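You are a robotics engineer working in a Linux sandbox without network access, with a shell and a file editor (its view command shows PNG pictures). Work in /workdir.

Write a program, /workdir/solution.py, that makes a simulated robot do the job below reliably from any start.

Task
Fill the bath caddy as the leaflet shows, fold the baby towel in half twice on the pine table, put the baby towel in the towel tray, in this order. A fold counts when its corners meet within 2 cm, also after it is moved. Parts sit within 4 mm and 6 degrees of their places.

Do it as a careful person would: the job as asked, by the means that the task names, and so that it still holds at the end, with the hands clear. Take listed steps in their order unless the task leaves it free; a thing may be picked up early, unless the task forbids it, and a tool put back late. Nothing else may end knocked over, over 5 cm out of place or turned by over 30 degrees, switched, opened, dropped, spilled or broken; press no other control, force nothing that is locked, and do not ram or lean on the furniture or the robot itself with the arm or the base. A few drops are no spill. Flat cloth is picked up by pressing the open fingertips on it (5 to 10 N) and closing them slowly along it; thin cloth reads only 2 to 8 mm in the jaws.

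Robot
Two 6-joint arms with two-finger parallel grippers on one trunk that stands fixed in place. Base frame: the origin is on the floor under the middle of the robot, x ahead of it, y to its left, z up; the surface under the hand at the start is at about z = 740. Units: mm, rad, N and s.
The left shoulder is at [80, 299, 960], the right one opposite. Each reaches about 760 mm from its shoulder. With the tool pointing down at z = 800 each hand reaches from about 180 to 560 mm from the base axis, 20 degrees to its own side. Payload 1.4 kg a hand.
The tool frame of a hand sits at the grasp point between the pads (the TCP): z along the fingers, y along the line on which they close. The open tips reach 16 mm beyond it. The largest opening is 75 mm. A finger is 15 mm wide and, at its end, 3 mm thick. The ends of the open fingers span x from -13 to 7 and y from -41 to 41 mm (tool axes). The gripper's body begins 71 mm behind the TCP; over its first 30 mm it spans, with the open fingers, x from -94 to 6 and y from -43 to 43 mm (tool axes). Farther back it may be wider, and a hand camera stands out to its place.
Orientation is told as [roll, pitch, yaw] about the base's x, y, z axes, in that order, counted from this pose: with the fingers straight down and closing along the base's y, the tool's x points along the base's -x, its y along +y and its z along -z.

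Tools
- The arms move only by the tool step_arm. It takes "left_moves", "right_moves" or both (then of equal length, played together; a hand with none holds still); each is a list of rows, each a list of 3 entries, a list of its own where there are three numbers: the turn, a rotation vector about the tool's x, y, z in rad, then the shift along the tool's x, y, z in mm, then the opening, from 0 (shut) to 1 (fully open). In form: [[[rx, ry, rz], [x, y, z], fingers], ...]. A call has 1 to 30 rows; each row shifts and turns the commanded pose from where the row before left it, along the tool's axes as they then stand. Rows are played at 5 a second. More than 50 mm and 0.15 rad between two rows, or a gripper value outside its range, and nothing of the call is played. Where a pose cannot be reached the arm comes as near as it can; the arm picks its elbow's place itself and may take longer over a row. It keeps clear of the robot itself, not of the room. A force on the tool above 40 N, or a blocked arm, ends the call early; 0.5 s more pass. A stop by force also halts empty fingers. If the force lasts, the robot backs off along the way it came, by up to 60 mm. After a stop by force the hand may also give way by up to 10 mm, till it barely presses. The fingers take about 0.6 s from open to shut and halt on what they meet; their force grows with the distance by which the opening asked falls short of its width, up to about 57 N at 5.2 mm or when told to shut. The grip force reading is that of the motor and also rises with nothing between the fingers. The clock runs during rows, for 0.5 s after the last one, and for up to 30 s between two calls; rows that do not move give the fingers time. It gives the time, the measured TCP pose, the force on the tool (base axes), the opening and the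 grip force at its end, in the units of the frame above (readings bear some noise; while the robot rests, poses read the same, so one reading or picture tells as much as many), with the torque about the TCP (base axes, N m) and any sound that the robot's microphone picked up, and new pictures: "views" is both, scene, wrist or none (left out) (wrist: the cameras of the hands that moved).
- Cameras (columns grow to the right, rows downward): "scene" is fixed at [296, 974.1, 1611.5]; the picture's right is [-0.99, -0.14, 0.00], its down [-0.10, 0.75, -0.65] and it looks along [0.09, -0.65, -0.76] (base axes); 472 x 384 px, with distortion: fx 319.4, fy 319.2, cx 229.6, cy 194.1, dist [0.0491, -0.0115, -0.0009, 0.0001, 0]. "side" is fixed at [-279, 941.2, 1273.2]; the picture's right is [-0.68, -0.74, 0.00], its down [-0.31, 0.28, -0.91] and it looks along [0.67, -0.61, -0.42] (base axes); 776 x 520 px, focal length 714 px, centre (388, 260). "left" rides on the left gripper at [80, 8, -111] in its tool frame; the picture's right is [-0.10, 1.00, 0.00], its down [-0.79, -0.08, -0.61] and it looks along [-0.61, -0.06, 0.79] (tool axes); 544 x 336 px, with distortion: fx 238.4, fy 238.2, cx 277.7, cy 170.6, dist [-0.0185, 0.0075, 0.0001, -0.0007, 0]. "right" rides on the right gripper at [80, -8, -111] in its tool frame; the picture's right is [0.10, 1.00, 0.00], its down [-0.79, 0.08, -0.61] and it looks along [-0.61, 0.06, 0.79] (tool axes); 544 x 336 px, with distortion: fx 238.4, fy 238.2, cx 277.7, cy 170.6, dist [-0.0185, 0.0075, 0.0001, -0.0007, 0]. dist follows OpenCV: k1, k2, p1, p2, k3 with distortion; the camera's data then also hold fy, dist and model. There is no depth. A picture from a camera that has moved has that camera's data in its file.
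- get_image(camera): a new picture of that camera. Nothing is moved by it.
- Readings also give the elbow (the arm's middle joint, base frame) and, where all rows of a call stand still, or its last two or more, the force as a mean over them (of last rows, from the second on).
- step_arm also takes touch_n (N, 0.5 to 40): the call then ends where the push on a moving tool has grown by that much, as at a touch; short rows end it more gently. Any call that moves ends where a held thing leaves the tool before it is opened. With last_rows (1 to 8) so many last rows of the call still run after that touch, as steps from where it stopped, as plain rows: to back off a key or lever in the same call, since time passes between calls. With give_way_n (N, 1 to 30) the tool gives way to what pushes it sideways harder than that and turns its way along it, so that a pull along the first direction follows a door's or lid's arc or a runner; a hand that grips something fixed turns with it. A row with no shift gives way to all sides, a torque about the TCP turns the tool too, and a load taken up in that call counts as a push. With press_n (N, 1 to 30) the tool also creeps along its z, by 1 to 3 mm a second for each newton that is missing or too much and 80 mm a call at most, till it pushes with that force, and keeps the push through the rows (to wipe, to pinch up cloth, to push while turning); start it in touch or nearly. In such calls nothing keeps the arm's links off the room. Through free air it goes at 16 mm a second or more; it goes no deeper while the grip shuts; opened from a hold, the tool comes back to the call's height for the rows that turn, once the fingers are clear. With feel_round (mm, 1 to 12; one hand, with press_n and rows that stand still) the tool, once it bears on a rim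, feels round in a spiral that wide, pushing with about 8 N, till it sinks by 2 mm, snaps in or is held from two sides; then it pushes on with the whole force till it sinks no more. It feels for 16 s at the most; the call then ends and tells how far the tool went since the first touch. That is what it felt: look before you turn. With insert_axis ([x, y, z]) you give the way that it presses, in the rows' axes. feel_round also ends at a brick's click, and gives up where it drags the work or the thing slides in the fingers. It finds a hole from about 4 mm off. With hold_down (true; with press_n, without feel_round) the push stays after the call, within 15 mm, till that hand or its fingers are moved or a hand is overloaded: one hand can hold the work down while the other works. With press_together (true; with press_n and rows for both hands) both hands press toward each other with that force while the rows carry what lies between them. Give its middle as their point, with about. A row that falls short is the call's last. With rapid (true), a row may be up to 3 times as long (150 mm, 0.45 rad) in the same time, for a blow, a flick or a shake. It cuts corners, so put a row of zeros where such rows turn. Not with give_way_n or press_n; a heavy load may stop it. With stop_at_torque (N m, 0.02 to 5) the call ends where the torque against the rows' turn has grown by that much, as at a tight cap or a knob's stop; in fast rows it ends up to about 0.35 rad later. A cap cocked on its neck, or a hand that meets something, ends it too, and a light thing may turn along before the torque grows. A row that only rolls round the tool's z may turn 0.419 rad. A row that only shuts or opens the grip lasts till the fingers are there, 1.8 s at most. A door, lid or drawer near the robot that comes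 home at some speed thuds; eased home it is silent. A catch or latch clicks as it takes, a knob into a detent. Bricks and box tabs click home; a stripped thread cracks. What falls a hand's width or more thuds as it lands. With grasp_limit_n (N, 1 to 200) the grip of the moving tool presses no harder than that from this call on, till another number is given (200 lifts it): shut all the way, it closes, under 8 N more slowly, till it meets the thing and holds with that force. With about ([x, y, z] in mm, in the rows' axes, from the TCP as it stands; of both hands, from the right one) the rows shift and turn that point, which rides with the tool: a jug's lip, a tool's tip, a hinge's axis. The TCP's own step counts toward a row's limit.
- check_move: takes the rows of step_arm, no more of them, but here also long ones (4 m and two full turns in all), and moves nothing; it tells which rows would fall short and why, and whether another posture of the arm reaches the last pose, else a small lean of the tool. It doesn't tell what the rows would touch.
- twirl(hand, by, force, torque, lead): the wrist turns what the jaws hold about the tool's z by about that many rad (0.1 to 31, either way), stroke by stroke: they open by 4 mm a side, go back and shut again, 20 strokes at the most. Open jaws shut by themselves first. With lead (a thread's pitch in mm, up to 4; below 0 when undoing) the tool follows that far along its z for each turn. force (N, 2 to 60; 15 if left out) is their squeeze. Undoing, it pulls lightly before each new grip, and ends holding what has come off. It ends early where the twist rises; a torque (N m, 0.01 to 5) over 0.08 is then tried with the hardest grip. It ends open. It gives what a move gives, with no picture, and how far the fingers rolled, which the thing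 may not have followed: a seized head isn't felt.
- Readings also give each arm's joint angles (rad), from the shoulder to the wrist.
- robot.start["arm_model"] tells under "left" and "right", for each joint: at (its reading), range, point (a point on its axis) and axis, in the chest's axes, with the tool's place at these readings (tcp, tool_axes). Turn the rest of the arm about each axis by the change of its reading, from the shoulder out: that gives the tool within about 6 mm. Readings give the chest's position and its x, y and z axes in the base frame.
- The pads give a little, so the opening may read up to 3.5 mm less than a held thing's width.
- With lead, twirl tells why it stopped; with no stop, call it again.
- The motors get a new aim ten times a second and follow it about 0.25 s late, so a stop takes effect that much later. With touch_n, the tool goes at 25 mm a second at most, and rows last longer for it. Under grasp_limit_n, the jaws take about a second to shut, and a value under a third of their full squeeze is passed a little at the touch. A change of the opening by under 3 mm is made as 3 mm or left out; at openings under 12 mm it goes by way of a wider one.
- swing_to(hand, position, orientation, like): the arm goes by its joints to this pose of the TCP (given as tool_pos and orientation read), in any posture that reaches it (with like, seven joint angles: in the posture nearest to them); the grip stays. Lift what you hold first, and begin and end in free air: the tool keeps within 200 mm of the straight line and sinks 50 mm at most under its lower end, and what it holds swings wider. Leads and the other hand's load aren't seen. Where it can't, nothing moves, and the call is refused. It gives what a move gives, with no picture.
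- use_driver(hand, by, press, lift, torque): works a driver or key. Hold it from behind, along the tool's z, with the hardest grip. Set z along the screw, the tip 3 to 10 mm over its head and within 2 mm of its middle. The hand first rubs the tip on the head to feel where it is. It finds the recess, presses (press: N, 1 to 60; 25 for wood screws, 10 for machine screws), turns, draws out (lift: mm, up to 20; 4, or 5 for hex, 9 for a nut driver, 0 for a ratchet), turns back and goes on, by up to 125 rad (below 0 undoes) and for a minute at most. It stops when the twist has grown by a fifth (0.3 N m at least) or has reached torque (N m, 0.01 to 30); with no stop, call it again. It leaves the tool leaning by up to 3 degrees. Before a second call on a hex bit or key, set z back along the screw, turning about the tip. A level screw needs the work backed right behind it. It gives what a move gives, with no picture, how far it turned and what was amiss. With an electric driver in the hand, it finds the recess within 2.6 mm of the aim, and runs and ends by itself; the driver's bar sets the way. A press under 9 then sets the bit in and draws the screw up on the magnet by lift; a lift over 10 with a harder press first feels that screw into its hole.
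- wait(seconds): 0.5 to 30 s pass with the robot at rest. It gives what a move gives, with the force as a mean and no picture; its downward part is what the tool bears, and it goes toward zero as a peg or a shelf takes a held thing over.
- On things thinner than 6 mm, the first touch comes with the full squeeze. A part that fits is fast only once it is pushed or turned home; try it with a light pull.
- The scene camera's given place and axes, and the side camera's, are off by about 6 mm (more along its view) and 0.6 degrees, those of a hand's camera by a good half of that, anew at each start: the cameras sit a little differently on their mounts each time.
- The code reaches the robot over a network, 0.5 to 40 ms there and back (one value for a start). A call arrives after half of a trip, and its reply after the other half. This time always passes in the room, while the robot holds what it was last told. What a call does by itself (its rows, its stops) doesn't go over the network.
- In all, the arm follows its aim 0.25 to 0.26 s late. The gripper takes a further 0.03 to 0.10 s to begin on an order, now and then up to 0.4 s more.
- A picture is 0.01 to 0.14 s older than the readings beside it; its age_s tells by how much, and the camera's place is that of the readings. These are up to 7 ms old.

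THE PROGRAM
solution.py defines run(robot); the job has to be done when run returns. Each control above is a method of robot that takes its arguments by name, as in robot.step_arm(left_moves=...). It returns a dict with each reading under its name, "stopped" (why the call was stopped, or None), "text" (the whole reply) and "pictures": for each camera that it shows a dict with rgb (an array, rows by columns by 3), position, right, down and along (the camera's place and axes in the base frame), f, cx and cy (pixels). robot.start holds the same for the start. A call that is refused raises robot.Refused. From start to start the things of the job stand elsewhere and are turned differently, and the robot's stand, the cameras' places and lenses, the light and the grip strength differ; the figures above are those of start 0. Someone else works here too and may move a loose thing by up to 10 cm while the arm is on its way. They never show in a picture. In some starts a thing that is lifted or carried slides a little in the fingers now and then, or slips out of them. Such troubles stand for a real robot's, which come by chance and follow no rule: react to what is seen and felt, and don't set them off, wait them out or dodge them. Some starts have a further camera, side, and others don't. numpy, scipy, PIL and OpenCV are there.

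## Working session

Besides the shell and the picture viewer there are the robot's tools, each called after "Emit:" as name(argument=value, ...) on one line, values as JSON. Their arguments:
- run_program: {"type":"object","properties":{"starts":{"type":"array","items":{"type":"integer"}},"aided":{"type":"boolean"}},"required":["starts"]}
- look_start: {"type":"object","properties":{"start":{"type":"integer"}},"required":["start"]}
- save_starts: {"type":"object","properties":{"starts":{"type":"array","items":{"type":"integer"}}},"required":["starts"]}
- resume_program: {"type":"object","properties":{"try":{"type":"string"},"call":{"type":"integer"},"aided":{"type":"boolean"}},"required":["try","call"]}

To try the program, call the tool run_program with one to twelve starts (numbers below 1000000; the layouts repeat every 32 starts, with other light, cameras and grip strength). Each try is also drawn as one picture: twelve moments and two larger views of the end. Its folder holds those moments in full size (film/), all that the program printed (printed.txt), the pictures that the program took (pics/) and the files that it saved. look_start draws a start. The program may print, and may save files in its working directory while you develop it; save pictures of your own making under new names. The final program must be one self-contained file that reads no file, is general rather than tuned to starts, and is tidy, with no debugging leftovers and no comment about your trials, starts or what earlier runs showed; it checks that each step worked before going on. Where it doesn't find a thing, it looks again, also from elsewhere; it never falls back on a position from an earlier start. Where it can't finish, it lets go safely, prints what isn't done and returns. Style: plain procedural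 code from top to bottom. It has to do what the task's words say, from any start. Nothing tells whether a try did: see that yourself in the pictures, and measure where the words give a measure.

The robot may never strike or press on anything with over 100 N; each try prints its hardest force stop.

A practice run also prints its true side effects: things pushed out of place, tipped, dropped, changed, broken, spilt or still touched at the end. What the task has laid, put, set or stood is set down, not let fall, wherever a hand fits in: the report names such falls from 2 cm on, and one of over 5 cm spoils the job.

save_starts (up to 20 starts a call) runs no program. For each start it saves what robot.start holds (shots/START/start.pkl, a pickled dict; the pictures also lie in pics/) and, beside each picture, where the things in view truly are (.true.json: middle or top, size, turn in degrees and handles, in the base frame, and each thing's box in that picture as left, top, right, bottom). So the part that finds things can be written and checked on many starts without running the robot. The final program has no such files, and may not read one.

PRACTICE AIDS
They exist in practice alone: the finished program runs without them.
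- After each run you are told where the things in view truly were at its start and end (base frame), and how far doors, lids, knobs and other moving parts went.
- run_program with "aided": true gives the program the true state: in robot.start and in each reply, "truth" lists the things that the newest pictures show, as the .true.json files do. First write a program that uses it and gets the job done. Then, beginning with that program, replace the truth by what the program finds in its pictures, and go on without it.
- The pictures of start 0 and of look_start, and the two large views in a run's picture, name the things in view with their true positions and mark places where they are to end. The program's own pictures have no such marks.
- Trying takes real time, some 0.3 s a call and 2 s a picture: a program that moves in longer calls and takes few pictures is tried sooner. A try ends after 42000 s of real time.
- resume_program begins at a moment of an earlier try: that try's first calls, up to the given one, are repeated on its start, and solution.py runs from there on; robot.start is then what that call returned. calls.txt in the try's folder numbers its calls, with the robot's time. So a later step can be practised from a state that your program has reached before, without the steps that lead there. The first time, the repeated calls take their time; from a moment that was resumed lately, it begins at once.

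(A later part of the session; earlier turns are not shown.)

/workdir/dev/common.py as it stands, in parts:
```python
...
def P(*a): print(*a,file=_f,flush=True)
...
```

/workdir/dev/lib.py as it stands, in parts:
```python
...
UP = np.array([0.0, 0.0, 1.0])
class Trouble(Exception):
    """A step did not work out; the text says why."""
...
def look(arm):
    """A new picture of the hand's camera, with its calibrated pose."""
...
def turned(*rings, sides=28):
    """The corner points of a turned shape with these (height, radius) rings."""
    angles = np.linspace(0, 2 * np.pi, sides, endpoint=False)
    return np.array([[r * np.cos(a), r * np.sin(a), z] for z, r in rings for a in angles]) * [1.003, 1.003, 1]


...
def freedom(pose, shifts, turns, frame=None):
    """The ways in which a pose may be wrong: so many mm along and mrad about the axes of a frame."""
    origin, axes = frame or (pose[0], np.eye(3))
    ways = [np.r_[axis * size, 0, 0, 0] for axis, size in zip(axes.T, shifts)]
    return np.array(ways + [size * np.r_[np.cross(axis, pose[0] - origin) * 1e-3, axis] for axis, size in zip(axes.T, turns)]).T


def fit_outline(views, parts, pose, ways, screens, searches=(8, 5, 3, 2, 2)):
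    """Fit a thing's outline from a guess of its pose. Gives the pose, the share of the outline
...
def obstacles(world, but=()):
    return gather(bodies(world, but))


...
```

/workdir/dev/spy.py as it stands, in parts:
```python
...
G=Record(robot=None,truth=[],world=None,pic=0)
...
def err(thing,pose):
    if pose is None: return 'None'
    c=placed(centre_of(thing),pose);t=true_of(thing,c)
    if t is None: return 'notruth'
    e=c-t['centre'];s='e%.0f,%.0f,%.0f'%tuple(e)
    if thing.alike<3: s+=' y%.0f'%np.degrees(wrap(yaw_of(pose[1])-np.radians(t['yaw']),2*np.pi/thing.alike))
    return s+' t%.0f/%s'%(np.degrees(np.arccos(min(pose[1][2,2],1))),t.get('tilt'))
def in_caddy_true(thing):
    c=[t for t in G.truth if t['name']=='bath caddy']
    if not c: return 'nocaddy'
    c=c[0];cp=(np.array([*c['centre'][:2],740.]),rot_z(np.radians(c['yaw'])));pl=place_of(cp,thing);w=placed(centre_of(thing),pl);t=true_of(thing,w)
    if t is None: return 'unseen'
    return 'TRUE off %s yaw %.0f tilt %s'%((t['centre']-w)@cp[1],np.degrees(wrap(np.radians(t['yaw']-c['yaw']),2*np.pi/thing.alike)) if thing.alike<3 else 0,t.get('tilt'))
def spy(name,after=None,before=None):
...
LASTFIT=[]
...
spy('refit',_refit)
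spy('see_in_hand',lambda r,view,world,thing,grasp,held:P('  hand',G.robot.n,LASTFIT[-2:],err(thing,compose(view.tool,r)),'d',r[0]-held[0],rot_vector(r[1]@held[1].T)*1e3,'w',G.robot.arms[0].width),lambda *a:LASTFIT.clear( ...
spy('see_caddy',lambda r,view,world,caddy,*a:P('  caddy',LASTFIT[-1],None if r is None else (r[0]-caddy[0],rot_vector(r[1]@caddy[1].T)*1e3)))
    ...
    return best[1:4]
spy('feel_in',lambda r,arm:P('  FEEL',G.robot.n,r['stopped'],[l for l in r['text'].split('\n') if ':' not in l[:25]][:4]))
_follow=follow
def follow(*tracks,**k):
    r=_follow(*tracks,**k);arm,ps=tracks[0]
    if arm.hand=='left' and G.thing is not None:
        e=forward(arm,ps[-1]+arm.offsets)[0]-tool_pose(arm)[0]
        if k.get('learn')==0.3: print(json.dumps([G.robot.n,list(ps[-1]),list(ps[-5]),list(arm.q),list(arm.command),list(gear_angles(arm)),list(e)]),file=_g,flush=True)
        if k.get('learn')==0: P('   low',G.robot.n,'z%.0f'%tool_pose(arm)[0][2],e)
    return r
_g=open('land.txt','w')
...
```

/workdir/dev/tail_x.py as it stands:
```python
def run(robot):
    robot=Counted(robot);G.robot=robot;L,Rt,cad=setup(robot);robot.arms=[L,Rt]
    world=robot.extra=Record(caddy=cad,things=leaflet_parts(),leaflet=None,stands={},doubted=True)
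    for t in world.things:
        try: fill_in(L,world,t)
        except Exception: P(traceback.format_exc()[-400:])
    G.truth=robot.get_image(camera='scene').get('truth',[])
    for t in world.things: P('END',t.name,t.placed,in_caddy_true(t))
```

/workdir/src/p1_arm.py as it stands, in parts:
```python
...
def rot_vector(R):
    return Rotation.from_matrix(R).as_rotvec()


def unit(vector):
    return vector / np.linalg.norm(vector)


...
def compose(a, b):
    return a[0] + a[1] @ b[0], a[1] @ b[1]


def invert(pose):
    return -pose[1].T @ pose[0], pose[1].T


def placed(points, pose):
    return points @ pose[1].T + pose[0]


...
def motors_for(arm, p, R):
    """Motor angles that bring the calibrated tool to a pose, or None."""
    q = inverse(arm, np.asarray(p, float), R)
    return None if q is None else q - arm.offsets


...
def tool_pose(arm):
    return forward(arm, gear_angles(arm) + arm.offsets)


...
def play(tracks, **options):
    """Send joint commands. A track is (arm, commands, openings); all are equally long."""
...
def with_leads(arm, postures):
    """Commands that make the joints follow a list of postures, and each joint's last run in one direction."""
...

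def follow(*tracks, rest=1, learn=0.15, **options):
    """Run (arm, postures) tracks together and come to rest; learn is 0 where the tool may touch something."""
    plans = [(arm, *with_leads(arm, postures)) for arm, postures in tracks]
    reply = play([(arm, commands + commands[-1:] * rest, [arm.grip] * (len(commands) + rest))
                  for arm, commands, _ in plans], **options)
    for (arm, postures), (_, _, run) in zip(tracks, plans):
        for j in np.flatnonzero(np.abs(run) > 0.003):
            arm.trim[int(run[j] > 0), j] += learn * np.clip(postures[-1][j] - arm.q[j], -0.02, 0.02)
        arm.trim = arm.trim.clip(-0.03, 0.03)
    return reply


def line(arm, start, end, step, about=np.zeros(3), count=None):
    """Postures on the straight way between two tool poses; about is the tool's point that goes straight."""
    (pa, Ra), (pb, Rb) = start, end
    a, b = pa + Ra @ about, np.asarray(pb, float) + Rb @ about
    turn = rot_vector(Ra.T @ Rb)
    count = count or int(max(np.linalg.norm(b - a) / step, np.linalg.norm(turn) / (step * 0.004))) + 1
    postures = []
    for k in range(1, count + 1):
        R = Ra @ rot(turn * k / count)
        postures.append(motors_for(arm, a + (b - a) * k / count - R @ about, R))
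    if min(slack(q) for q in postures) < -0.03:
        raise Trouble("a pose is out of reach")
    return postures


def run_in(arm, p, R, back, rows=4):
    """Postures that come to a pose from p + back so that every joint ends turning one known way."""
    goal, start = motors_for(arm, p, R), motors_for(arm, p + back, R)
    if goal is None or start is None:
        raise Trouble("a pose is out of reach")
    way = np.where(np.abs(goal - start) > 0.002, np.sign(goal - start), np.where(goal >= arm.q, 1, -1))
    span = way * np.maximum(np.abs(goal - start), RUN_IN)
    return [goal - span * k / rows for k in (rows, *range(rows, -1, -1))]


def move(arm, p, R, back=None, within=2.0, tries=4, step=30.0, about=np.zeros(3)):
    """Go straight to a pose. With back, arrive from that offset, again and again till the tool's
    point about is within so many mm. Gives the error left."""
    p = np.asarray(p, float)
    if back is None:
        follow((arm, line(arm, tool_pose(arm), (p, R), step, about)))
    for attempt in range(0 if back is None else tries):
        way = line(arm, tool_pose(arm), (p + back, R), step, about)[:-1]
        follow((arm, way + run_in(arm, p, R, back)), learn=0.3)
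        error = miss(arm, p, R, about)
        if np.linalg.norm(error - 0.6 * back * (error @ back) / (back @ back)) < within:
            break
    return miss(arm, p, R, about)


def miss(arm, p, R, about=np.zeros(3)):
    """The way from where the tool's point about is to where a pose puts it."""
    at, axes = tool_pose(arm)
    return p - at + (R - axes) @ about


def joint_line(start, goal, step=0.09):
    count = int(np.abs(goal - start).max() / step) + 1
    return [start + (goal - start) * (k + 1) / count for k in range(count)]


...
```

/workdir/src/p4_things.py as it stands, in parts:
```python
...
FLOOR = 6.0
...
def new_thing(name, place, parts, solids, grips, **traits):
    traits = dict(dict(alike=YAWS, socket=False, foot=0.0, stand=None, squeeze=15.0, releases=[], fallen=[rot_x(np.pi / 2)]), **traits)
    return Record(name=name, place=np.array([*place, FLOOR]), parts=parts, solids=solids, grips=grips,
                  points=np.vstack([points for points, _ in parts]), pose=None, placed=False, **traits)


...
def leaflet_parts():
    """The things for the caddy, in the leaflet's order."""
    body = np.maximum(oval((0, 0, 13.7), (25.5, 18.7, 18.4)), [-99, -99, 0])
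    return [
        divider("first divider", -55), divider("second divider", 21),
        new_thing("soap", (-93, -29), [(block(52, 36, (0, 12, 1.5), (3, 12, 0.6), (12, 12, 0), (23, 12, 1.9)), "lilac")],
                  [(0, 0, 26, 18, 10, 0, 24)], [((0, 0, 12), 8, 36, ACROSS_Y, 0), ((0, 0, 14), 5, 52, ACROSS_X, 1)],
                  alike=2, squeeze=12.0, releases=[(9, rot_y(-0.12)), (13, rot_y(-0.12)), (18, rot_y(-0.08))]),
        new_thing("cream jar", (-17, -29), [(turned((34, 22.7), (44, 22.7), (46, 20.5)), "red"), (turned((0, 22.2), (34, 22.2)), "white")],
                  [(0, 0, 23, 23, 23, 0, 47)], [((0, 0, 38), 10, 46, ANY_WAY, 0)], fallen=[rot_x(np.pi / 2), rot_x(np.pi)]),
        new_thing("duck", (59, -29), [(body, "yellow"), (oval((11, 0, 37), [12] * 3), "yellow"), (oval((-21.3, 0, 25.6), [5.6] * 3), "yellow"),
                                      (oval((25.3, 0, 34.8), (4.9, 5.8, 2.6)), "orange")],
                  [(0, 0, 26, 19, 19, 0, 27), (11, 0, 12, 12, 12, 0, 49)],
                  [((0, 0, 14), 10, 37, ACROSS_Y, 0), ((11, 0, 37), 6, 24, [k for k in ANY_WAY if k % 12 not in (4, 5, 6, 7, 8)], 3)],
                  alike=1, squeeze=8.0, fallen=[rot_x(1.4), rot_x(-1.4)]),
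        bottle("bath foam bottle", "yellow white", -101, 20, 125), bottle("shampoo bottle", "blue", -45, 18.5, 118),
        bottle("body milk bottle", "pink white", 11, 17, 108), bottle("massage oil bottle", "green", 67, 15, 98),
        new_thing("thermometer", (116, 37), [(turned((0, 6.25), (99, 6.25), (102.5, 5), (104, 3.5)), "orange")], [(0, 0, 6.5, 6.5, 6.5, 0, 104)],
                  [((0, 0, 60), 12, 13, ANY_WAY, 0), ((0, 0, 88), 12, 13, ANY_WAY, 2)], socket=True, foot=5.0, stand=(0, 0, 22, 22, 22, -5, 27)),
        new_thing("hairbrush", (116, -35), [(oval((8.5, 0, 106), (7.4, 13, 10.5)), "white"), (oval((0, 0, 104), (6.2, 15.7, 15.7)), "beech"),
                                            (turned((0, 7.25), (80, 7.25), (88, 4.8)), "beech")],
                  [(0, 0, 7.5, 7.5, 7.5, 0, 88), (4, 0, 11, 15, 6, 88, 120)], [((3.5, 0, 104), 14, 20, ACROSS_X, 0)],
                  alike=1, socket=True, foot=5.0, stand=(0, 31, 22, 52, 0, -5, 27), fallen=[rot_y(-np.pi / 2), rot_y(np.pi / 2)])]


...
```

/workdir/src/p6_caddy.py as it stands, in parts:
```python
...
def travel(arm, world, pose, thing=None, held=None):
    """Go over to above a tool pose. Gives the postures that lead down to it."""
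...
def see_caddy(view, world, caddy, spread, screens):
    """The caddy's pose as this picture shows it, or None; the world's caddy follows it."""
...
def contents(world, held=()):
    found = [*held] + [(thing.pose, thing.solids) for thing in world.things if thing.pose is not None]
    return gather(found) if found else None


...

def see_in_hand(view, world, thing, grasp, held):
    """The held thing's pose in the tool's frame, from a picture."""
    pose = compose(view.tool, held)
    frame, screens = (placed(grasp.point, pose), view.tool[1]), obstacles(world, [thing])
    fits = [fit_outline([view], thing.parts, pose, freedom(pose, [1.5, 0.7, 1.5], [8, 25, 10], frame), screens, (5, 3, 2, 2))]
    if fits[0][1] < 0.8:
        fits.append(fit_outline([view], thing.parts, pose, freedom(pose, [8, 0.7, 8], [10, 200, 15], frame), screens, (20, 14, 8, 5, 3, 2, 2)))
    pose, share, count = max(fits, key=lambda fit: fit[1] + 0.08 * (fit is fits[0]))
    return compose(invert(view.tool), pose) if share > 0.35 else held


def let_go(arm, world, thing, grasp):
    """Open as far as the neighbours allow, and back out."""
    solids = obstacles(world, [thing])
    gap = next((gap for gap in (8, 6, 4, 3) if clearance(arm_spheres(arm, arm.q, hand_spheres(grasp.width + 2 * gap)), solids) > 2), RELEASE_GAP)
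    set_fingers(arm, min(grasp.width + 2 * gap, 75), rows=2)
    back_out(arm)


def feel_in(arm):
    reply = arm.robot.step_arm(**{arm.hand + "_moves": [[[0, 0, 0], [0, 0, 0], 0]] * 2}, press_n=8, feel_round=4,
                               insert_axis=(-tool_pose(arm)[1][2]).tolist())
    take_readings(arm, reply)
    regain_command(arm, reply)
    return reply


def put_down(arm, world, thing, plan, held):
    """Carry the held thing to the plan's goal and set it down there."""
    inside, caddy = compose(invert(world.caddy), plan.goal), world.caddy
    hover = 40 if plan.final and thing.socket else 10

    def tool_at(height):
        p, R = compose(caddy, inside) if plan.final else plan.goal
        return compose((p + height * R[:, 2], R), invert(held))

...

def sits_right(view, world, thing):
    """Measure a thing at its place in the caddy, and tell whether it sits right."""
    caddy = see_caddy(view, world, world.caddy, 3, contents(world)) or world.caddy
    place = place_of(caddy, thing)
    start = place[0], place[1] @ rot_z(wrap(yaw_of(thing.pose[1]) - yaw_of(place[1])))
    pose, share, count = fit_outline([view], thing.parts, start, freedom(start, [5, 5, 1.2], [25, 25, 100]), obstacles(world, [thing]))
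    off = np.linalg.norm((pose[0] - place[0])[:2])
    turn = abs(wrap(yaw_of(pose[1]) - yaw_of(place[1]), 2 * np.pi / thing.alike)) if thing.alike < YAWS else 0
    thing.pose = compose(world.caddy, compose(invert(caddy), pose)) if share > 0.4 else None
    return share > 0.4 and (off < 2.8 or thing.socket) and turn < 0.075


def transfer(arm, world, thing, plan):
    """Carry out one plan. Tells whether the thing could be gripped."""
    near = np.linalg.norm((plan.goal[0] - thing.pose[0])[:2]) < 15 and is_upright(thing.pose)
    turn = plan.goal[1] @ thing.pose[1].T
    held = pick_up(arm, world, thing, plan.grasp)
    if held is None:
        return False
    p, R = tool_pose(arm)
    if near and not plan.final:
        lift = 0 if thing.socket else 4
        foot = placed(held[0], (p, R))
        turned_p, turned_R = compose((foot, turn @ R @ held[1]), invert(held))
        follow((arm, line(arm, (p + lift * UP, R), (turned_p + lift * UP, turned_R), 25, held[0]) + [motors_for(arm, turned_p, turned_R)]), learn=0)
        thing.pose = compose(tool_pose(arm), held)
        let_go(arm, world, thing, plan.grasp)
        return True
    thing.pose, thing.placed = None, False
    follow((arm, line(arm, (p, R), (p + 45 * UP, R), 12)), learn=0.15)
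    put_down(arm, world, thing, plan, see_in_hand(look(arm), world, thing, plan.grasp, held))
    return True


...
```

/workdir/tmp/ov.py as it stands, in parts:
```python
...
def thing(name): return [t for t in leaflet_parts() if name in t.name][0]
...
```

```bash
cd /workdir && python3 - <<'E'
s=open('src/p1_arm.py').read()
old=s[s.index("def follow("):s.index("def line(")]
new='''def follow(*tracks, rest=1, learn=0.15, settle=0, **options):
    """Run (arm, postures) tracks together and come to rest; learn is 0 where the tool may touch something.
    Settling rows hardly move, and even out the scatter of the last step."""
    plans = [(arm, *with_leads(arm, postures)) for arm, postures in tracks]
    ends = [0.0005 * (k % 2) for k in range(1, settle + 1)] + [0] * rest
    reply = play([(arm, commands + [commands[-1] + end * np.sign(run) for end in ends], [arm.grip] * (len(commands) + len(ends)))
                  for arm, commands, run in plans], **options)
    for (arm, postures), (_, _, run) in zip(tracks, plans):
        for j in np.flatnonzero(np.abs(run) > 0.003):
            arm.trim[int(run[j] > 0), j] += learn * np.clip(postures[-1][j] - arm.q[j], -0.02, 0.02)
        arm.trim = arm.trim.clip(-0.03, 0.03)
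    return reply


'''
s=s.replace(old,new)
s=s.replace("way = np.where(np.abs(goal - start) > 0.002, np.sign(goal - start), np.where(goal >= arm.q, 1, -1))","way = np.where(goal - start < -0.002, -1, 1)")
s=s.replace("follow((arm, way + run_in(arm, p, R, back)), learn=0.3)","follow((arm, way + run_in(arm, p, R, back)), learn=0.6 / (1 + 0.4 * attempt), settle=4)")
old=s[s.index("def joint_line("):]
new='''def sink(arm, p, R, about, depth):
    """From a pose that was reached from above, go on down step by step till the tool bears on
    something. Gives how far below that pose its point about has come."""
    lead, first = arm.command - motors_for(arm, p, R), miss(arm, p, R, about)[2]
    for k, q in enumerate(line(arm, (p, R), (p - depth * UP, R), 0, count=int(depth / 3))):
        play([(arm, [q + lead] * 2, [arm.grip] * 2)])
        if miss(arm, p, R, about)[2] - first < (k + 1) * depth / int(depth / 3) - 3.5:
            break
    return miss(arm, p, R, about)[2]


'''+old
s=s[:s.index("def joint_line(")]+new
open('src/p1_arm.py','w').write(s)

s=open('src/p4_things.py').read()
s=s.replace("squeeze=15.0, releases","squeeze=35.0, releases").replace("alike=2, squeeze=12.0","alike=2, squeeze=20.0")
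s=s.replace("[(turned((0, 6.25), (99, 6.25), (102.5, 5), (104, 3.5)), \"orange\")]","[(turned((9.5, 4.8), (13.5, 6.25), (99, 6.25), (102.5, 5), (104, 3.5)), \"orange\")]")
open('src/p4_things.py','w').write(s)

s=open('src/p6_caddy.py').read()
old=s[s.index("def see_in_hand("):s.index("def let_go(")]
new='''def see_in_hand(view, world, thing, grasp, held):
    """The held thing's pose in the tool's frame, from a picture, and whether it has slid away from held.
    Its distance from the camera shows least well, and is changed only by a slide."""
    pose, closing = compose(view.tool, held), view.tool[1][:, 1]
    across = unit(np.cross(closing, pose[0] - view.p))
    frame = placed(grasp.point, pose), np.column_stack([across, closing, np.cross(across, closing)])
    screens = obstacles(world, [thing])
    fits = [fit_outline([view], thing.parts, pose, freedom(pose, [1.5, 0.8, 0.4], [10, 30, 10], frame), screens, (5, 3, 2, 2))]
    if fits[0][1] < 0.8:
        fits.append(fit_outline([view], thing.parts, pose, freedom(pose, [8, 0.8, 6], [12, 200, 15], frame), screens, (20, 14, 8, 5, 3, 2, 2)))
    best = max(fits, key=lambda fit: fit[1] + 0.1 * (fit is fits[0]))
    return (compose(invert(view.tool), best[0]), best is not fits[0]) if best[1] > 0.35 else (held, False)


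def see_on_rim(view, world, thing, held, rim):
    """The pose in the tool's frame of a held thing whose foot bears on a rim, given by a point and axes."""
    p, R = compose(view.tool, held)
    ray = p - view.p
    pose = p + ray * np.clip((rim[0] - p) @ rim[1][:, 2] / (ray @ rim[1][:, 2]), -0.05, 0.05), R
    fit = fit_outline([view], thing.parts, pose, freedom(pose, [2, 2, 0.2], [20, 20, 10]), obstacles(world, [thing]), (5, 3, 2, 2))
    return compose(invert(view.tool), fit[0] if fit[1] > 0.35 else pose)


'''
s=s.replace(old,new)
old=s[s.index("def feel_in("):s.index("def sits_right(")]
new='''def put_down(arm, world, thing, plan, gripped):
    """Carry the held thing to the plan's goal and set it down there. Where it meets a rim, that
    touch tells its depth in the picture, and it is tried again."""
    inside, caddy, held, touched = compose(invert(world.caddy), plan.goal), world.caddy, gripped, False
    hover = 10 if not plan.final else 39 if thing.socket else 50 + FLOOR - inside[0][2]

    def goal_at(height):
        p, R = compose(caddy, inside) if plan.final else plan.goal
        return p + height * UP, R

    def tool_at(height):
        return compose(goal_at(height), invert(held))

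    def measure(spread):
        nonlocal gripped, held, caddy
        view = look(arm)
        seen, slid = see_in_hand(view, world, thing, plan.grasp, gripped)
        gripped, held = (seen, seen) if slid else (gripped, gripped if touched else seen)
        if plan.final:
            caddy = see_caddy(view, world, caddy, spread, contents(world, [(compose(view.tool, held), thing.solids)])) or caddy
        return view

    measure(3)
    down = travel(arm, world, tool_at(56), thing, held)
    if len(down) > 1:
        measure(5)
    follow((arm, down), rest=2)
    for attempt in range(14):
        measure(4 if attempt == 0 else 2)
        for _ in range(3):
            move(arm, *tool_at(hover), 12 * UP, within=1.0 if thing.socket else 1.6, step=15, about=held[0])
            if thing.socket and attempt == 0:
                measure(2)
            if np.linalg.norm(miss(arm, *tool_at(hover), held[0])[:2]) < (1.1 if thing.socket else 2):
                break
        height = hover - sink(arm, *tool_at(hover), held[0], hover + 8)
        if height < 8 and (thing.socket or not plan.final or np.linalg.norm(miss(arm, *tool_at(height), held[0])[:2]) < 2.3):
            thing.pose = compose(tool_pose(arm), held)
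            return let_go(arm, world, thing, plan.grasp)
        rim = 27 if thing.alike == 2 and height < 30 else 34
        if plan.final and thing.socket and abs(height - rim) < 7:
            view = measure(2)
            gripped = held = see_on_rim(view, world, thing, held, goal_at(rim))
            touched = True
        follow((arm, line(arm, tool_pose(arm), tool_at(hover + 6), 9, held[0])), learn=0)
    raise Trouble("the " + thing.name + " did not go into its place")


'''
s=s.replace(old,new)
s=s.replace("put_down(arm, world, thing, plan, see_in_hand(look(arm), world, thing, plan.grasp, held))","put_down(arm, world, thing, plan, held)")
open('src/p6_caddy.py','w').write(s)

s=open('dev/spy.py').read()
import re
s=s.replace("""spy('see_in_hand',lambda r,view,world,thing,grasp,held:P('  hand',G.robot.n,LASTFIT[-2:],err(thing,compose(view.tool,r)),'d',r[0]-held[0],rot_vector(r[1]@held[1].T)*1e3,'w',G.robot.arms[0].width),lambda *a:LASTFIT.clear())""",
"""spy('see_in_hand',lambda r,view,world,thing,grasp,held:P('  SLID' if r[1] else '  hand',G.robot.n,LASTFIT[-2:],err(thing,compose(view.tool,r[0])),'d',r[0][0]-held[0],rot_vector(r[0][1]@held[1].T)*1e3,'w',G.robot.arms[0].width),lambda *a:LASTFIT.clear())
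spy('see_on_rim',lambda r,view,world,thing,held,rim:P('  RIM',G.robot.n,LASTFIT[-1],'before',(compose(view.tool,held)[0]-rim[0])@world.caddy[1],'after',(compose(view.tool,r)[0]-rim[0])@world.caddy[1],in_caddy_true(thing)))
def _sb(arm,p,R,about,depth): G.m0=miss(arm,p,R,about)
spy('sink',lambda r,arm,p,R,about,depth:P('  SINK',G.robot.n,'h %.1f'%(depth-8-r),'miss',G.m0,miss(arm,p,R,about)[:2]),_sb)""")
s=s[:s.index("spy('feel_in'")]+s[s.index("_follow=follow"):]
s=s.replace("k.get('learn')==0.3","k.get('settle')").replace("        if k.get('learn')==0: P('   low',G.robot.n,'z%.0f'%tool_pose(arm)[0][2],e)\n","")
open('dev/spy.py','w').write(s)
E
cat > tmp/lg.sh <<'E'
#!/bin/bash
# lg.sh RUNPREFIX : condensed logs
for d in /workdir/runs/$1*; do echo "## $(basename $d)"; grep -v "^  refit\|^  caddy\|^  hand\|^  move\|^survey\|^END.*True\|^ picked.*True\|^ letgo\|^==\|^  File\|^    \|^$" $d/log.txt | sed 's/array//g; s/  */ /g; s/\[ /[/g' | cut -c1-${2:-150}; done
E
chmod +x tmp/lg.sh; dev/build.sh dev/common.py dev/spy.py dev/tail_x.py
```

```text
(no output)
```

Emit:
run_program(starts=[10,34,35], aided=true)

```text
start 10: the program ran to its end; ended at 1377 s after 979 calls; force stops 0; side effects: none; picture: runs/049_start10/film.png
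truly, at the start (base frame, mm): bath caddy middle [509.0, 408.0, 760.0], turned -90.0 degrees; bath foam bottle middle [640.0, 632.0, 802.0], turned 59.0 degrees; shampoo bottle middle [447.0, 669.0, 799.0], turned 23.0 degrees; body milk bottle middle [631.0, 406.0, 794.0], turned -1.0 degrees; massage oil bottle middle [287.0, 553.0, 789.0], turned -96.0 degrees; caddy divider middle [318.0, 673.0, 769.0], turned -83.0 degrees; caddy divider middle [325.0, 622.0, 769.0], turned -83.0 degrees; baby soap middle [361.0, 499.0, 752.0], turned -90.0 degrees; cream jar middle [613.0, 723.0, 763.0], turned -1.0 degrees; little duck middle [292.0, 465.0, 764.0], turned 53.0 degrees; baby hairbrush middle [305.0, 357.0, 805.0], turned -74.0 degrees; bath thermometer middle [363.0, 377.0, 797.0], turned -74.0 degrees; baby towel middle [440.0, 95.0, 745.0], its own corners [[278.0, 233.0, 743.0], [266.0, -26.0, 743.0], [602.0, -21.0, 743.0], [616.0, 205.0, 743.0]], 96% lying open; pine table top [645.0, 250.0, 740.0], turned -90.0 degrees; towel tray top [416.0, -143.0, 744.0], turned -85.0 degrees; brush block middle [334.0, 368.0, 756.0], turned -74.0 degrees
truly, at the end (base frame, mm): bath caddy middle [510.0, 408.0, 760.0], turned -90.0 degrees; bath foam bottle middle [658.0, 583.0, 759.0], turned -117.0 degrees; shampoo bottle middle [550.0, 452.0, 805.0], turned -7.0 degrees; body milk bottle middle [550.0, 397.0, 800.0], turned 23.0 degrees; massage oil bottle middle [550.0, 340.0, 795.0], turned 109.0 degrees; caddy divider middle [480.0, 387.0, 769.0], turned -90.0 degrees; caddy divider middle [481.0, 463.0, 769.0], turned -90.0 degrees; baby soap middle [483.0, 501.0, 758.0], turned -90.0 degrees; cream jar middle [480.0, 424.0, 769.0], turned 116.0 degrees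; little duck middle [480.0, 348.0, 770.0], turned -91.0 degrees; baby hairbrush middle [473.0, 287.0, 806.0], turned -91.0 degrees; bath thermometer middle [544.0, 293.0, 798.0], turned -93.0 degrees; baby towel middle [440.0, 95.0, 745.0], its own corners [[278.0, 233.0, 743.0], [266.0, -26.0, 743.0], [602.0, -21.0, 743.0], [616.0, 205.0, 743.0]], 96% lying open; pine table top [645.0, 250.0, 740.0], turned -90.0 degrees; towel tray top [416.0, -143.0, 744.0], turned -85.0 degrees; brush block middle [341.0, 370.0, 756.0], turned -74.0 degrees
While moving the bath foam bottle: the bath foam bottle did not go into its place

start 34: the program ran to its end; ended at 1012 s after 721 calls; force stops 0; side effects: none; picture: runs/049_start34/film.png
truly, at the start (base frame, mm): bath caddy middle [464.0, 318.0, 760.0], turned -92.0 degrees; bath foam bottle middle [516.0, 555.0, 802.0], turned -66.0 degrees; shampoo bottle middle [469.0, 700.0, 799.0], turned 146.0 degrees; body milk bottle middle [608.0, 455.0, 794.0], turned -162.0 degrees; massage oil bottle middle [320.0, 694.0, 789.0], turned 178.0 degrees; caddy divider middle [361.0, 597.0, 769.0], turned -87.0 degrees; caddy divider middle [364.0, 545.0, 769.0], turned -87.0 degrees; baby soap middle [285.0, 625.0, 752.0], turned -90.0 degrees; cream jar middle [309.0, 470.0, 763.0], turned -91.0 degrees; little duck middle [300.0, 370.0, 764.0], turned 152.0 degrees; baby hairbrush middle [275.0, 222.0, 805.0], turned -104.0 degrees; bath thermometer middle [336.0, 210.0, 797.0], turned -104.0 degrees; baby towel middle [433.0, 31.0, 745.0], its own corners [[263.0, 159.0, 743.0], [266.0, -101.0, 743.0], [602.0, -75.0, 743.0], [602.0, 152.0, 743.0]], 94% lying open; pine table top [595.0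, 200.0, 740.0], turned -90.0 degrees; towel tray top [483.0, -239.0, 744.0], turned -100.0 degrees; brush block middle [306.0, 217.0, 756.0], turned -104.0 degrees
truly, at the end (base frame, mm): bath caddy middle [464.0, 318.0, 760.0], turned -92.0 degrees; bath foam bottle middle [507.0, 419.0, 808.0], turned -80.0 degrees; shampoo bottle middle [506.0, 360.0, 805.0], turned 168.0 degrees; body milk bottle middle [502.0, 305.0, 800.0], turned -99.0 degrees; massage oil bottle middle [500.0, 251.0, 795.0], turned 71.0 degrees; caddy divider middle [437.0, 374.0, 769.0], turned -92.0 degrees; caddy divider middle [433.0, 298.0, 769.0], turned -92.0 degrees; baby soap middle [438.0, 414.0, 758.0], turned -94.0 degrees; cream jar middle [435.0, 334.0, 769.0], turned -59.0 degrees; little duck middle [433.0, 260.0, 770.0], turned -93.0 degrees; baby hairbrush middle [425.0, 200.0, 806.0], turned -92.0 degrees; bath thermometer middle [498.0, 200.0, 798.0], turned -107.0 degrees; baby towel middle [433.0, 31.0, 745.0], its own corners [[263.0, 159.0, 743.0], [266.0, -101.0, 743.0], [602.0, -75.0, 743.0], [602.0, 152.0, 743.0]], 94% lying open; pine table top [595.0, 200.0, 740.0], turned -90.0 degrees; towel tray top [483.0, -239.0, 744.0], turned -100.0 degrees; brush block middle [310.0, 215.0, 756.0], turned -103.0 degrees

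start 35: the program ran to its end; ended at 2003 s after 1214 calls; force stops 0; side effects: none; picture: runs/049_start35/film.png
truly, at the start (base frame, mm): bath caddy middle [525.0, 221.0, 760.0], turned -88.0 degrees; bath foam bottle middle [228.0, 512.0, 802.0], turned 176.0 degrees; shampoo bottle middle [561.0, 429.0, 799.0], turned -72.0 degrees; body milk bottle middle [395.0, 593.0, 794.0], turned 116.0 degrees; massage oil bottle middle [314.0, 379.0, 789.0], turned 35.0 degrees; caddy divider middle [341.0, 504.0, 769.0], turned -97.0 degrees; caddy divider middle [335.0, 453.0, 769.0], turned -97.0 degrees; baby soap middle [361.0, 318.0, 752.0], turned -180.0 degrees; cream jar middle [604.0, 506.0, 763.0], turned 50.0 degrees; little duck middle [446.0, 480.0, 764.0], turned 122.0 degrees; baby hairbrush middle [338.0, 252.0, 805.0], turned -92.0 degrees; bath thermometer middle [400.0, 252.0, 797.0], turned -92.0 degrees; baby towel middle [435.0, -43.0, 745.0], its own corners [[257.0, 74.0, 743.0], [277.0, -184.0, 743.0], [610.0, -137.0, 743.0], [596.0, 87.0, 746.0]], 96% lying open; pine table top [595.0, 100.0, 740.0], turned -90.0 degrees; towel tray top [447.0, -371.0, 744.0], turned -53.0 degrees; slotted block middle [338.0, 479.0, 750.0], turned -97.0 degrees
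truly, at the end (base frame, mm): bath caddy middle [525.0, 221.0, 760.0], turned -88.0 degrees; bath foam bottle middle [562.0, 327.0, 809.0], turned 148.0 degrees; shampoo bottle middle [563.0, 284.0, 828.0], turned 7.0 degrees; body milk bottle middle [566.0, 212.0, 800.0], turned 57.0 degrees; massage oil bottle middle [567.0, 156.0, 795.0], turned 9.0 degrees; caddy divider middle [496.0, 199.0, 769.0], turned -88.0 degrees; caddy divider middle [495.0, 275.0, 769.0], turned -88.0 degrees; baby soap middle [494.0, 312.0, 758.0], turned -88.0 degrees; cream jar middle [497.0, 239.0, 769.0], turned -22.0 degrees; little duck middle [446.0, 480.0, 764.0], turned 122.0 degrees; baby hairbrush middle [528.0, 101.0, 821.0], turned -77.0 degrees; bath thermometer middle [569.0, 106.0, 798.0], turned -8.0 degrees; baby towel middle [435.0, -43.0, 745.0], its own corners [[257.0, 74.0, 743.0], [277.0, -184.0, 743.0], [610.0, -137.0, 743.0], [596.0, 87.0, 743.0]], 96% lying open; pine table top [595.0, 100.0, 740.0], turned -90.0 degrees; towel tray top [447.0, -371.0, 744.0], turned -53.0 degrees; brush block middle [374.0, 253.0, 756.0], turned -92.0 degrees
While moving the shampoo bottle: the shampoo bottle did not go into its place
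While moving the hairbrush: the hairbrush did not go into its place
```

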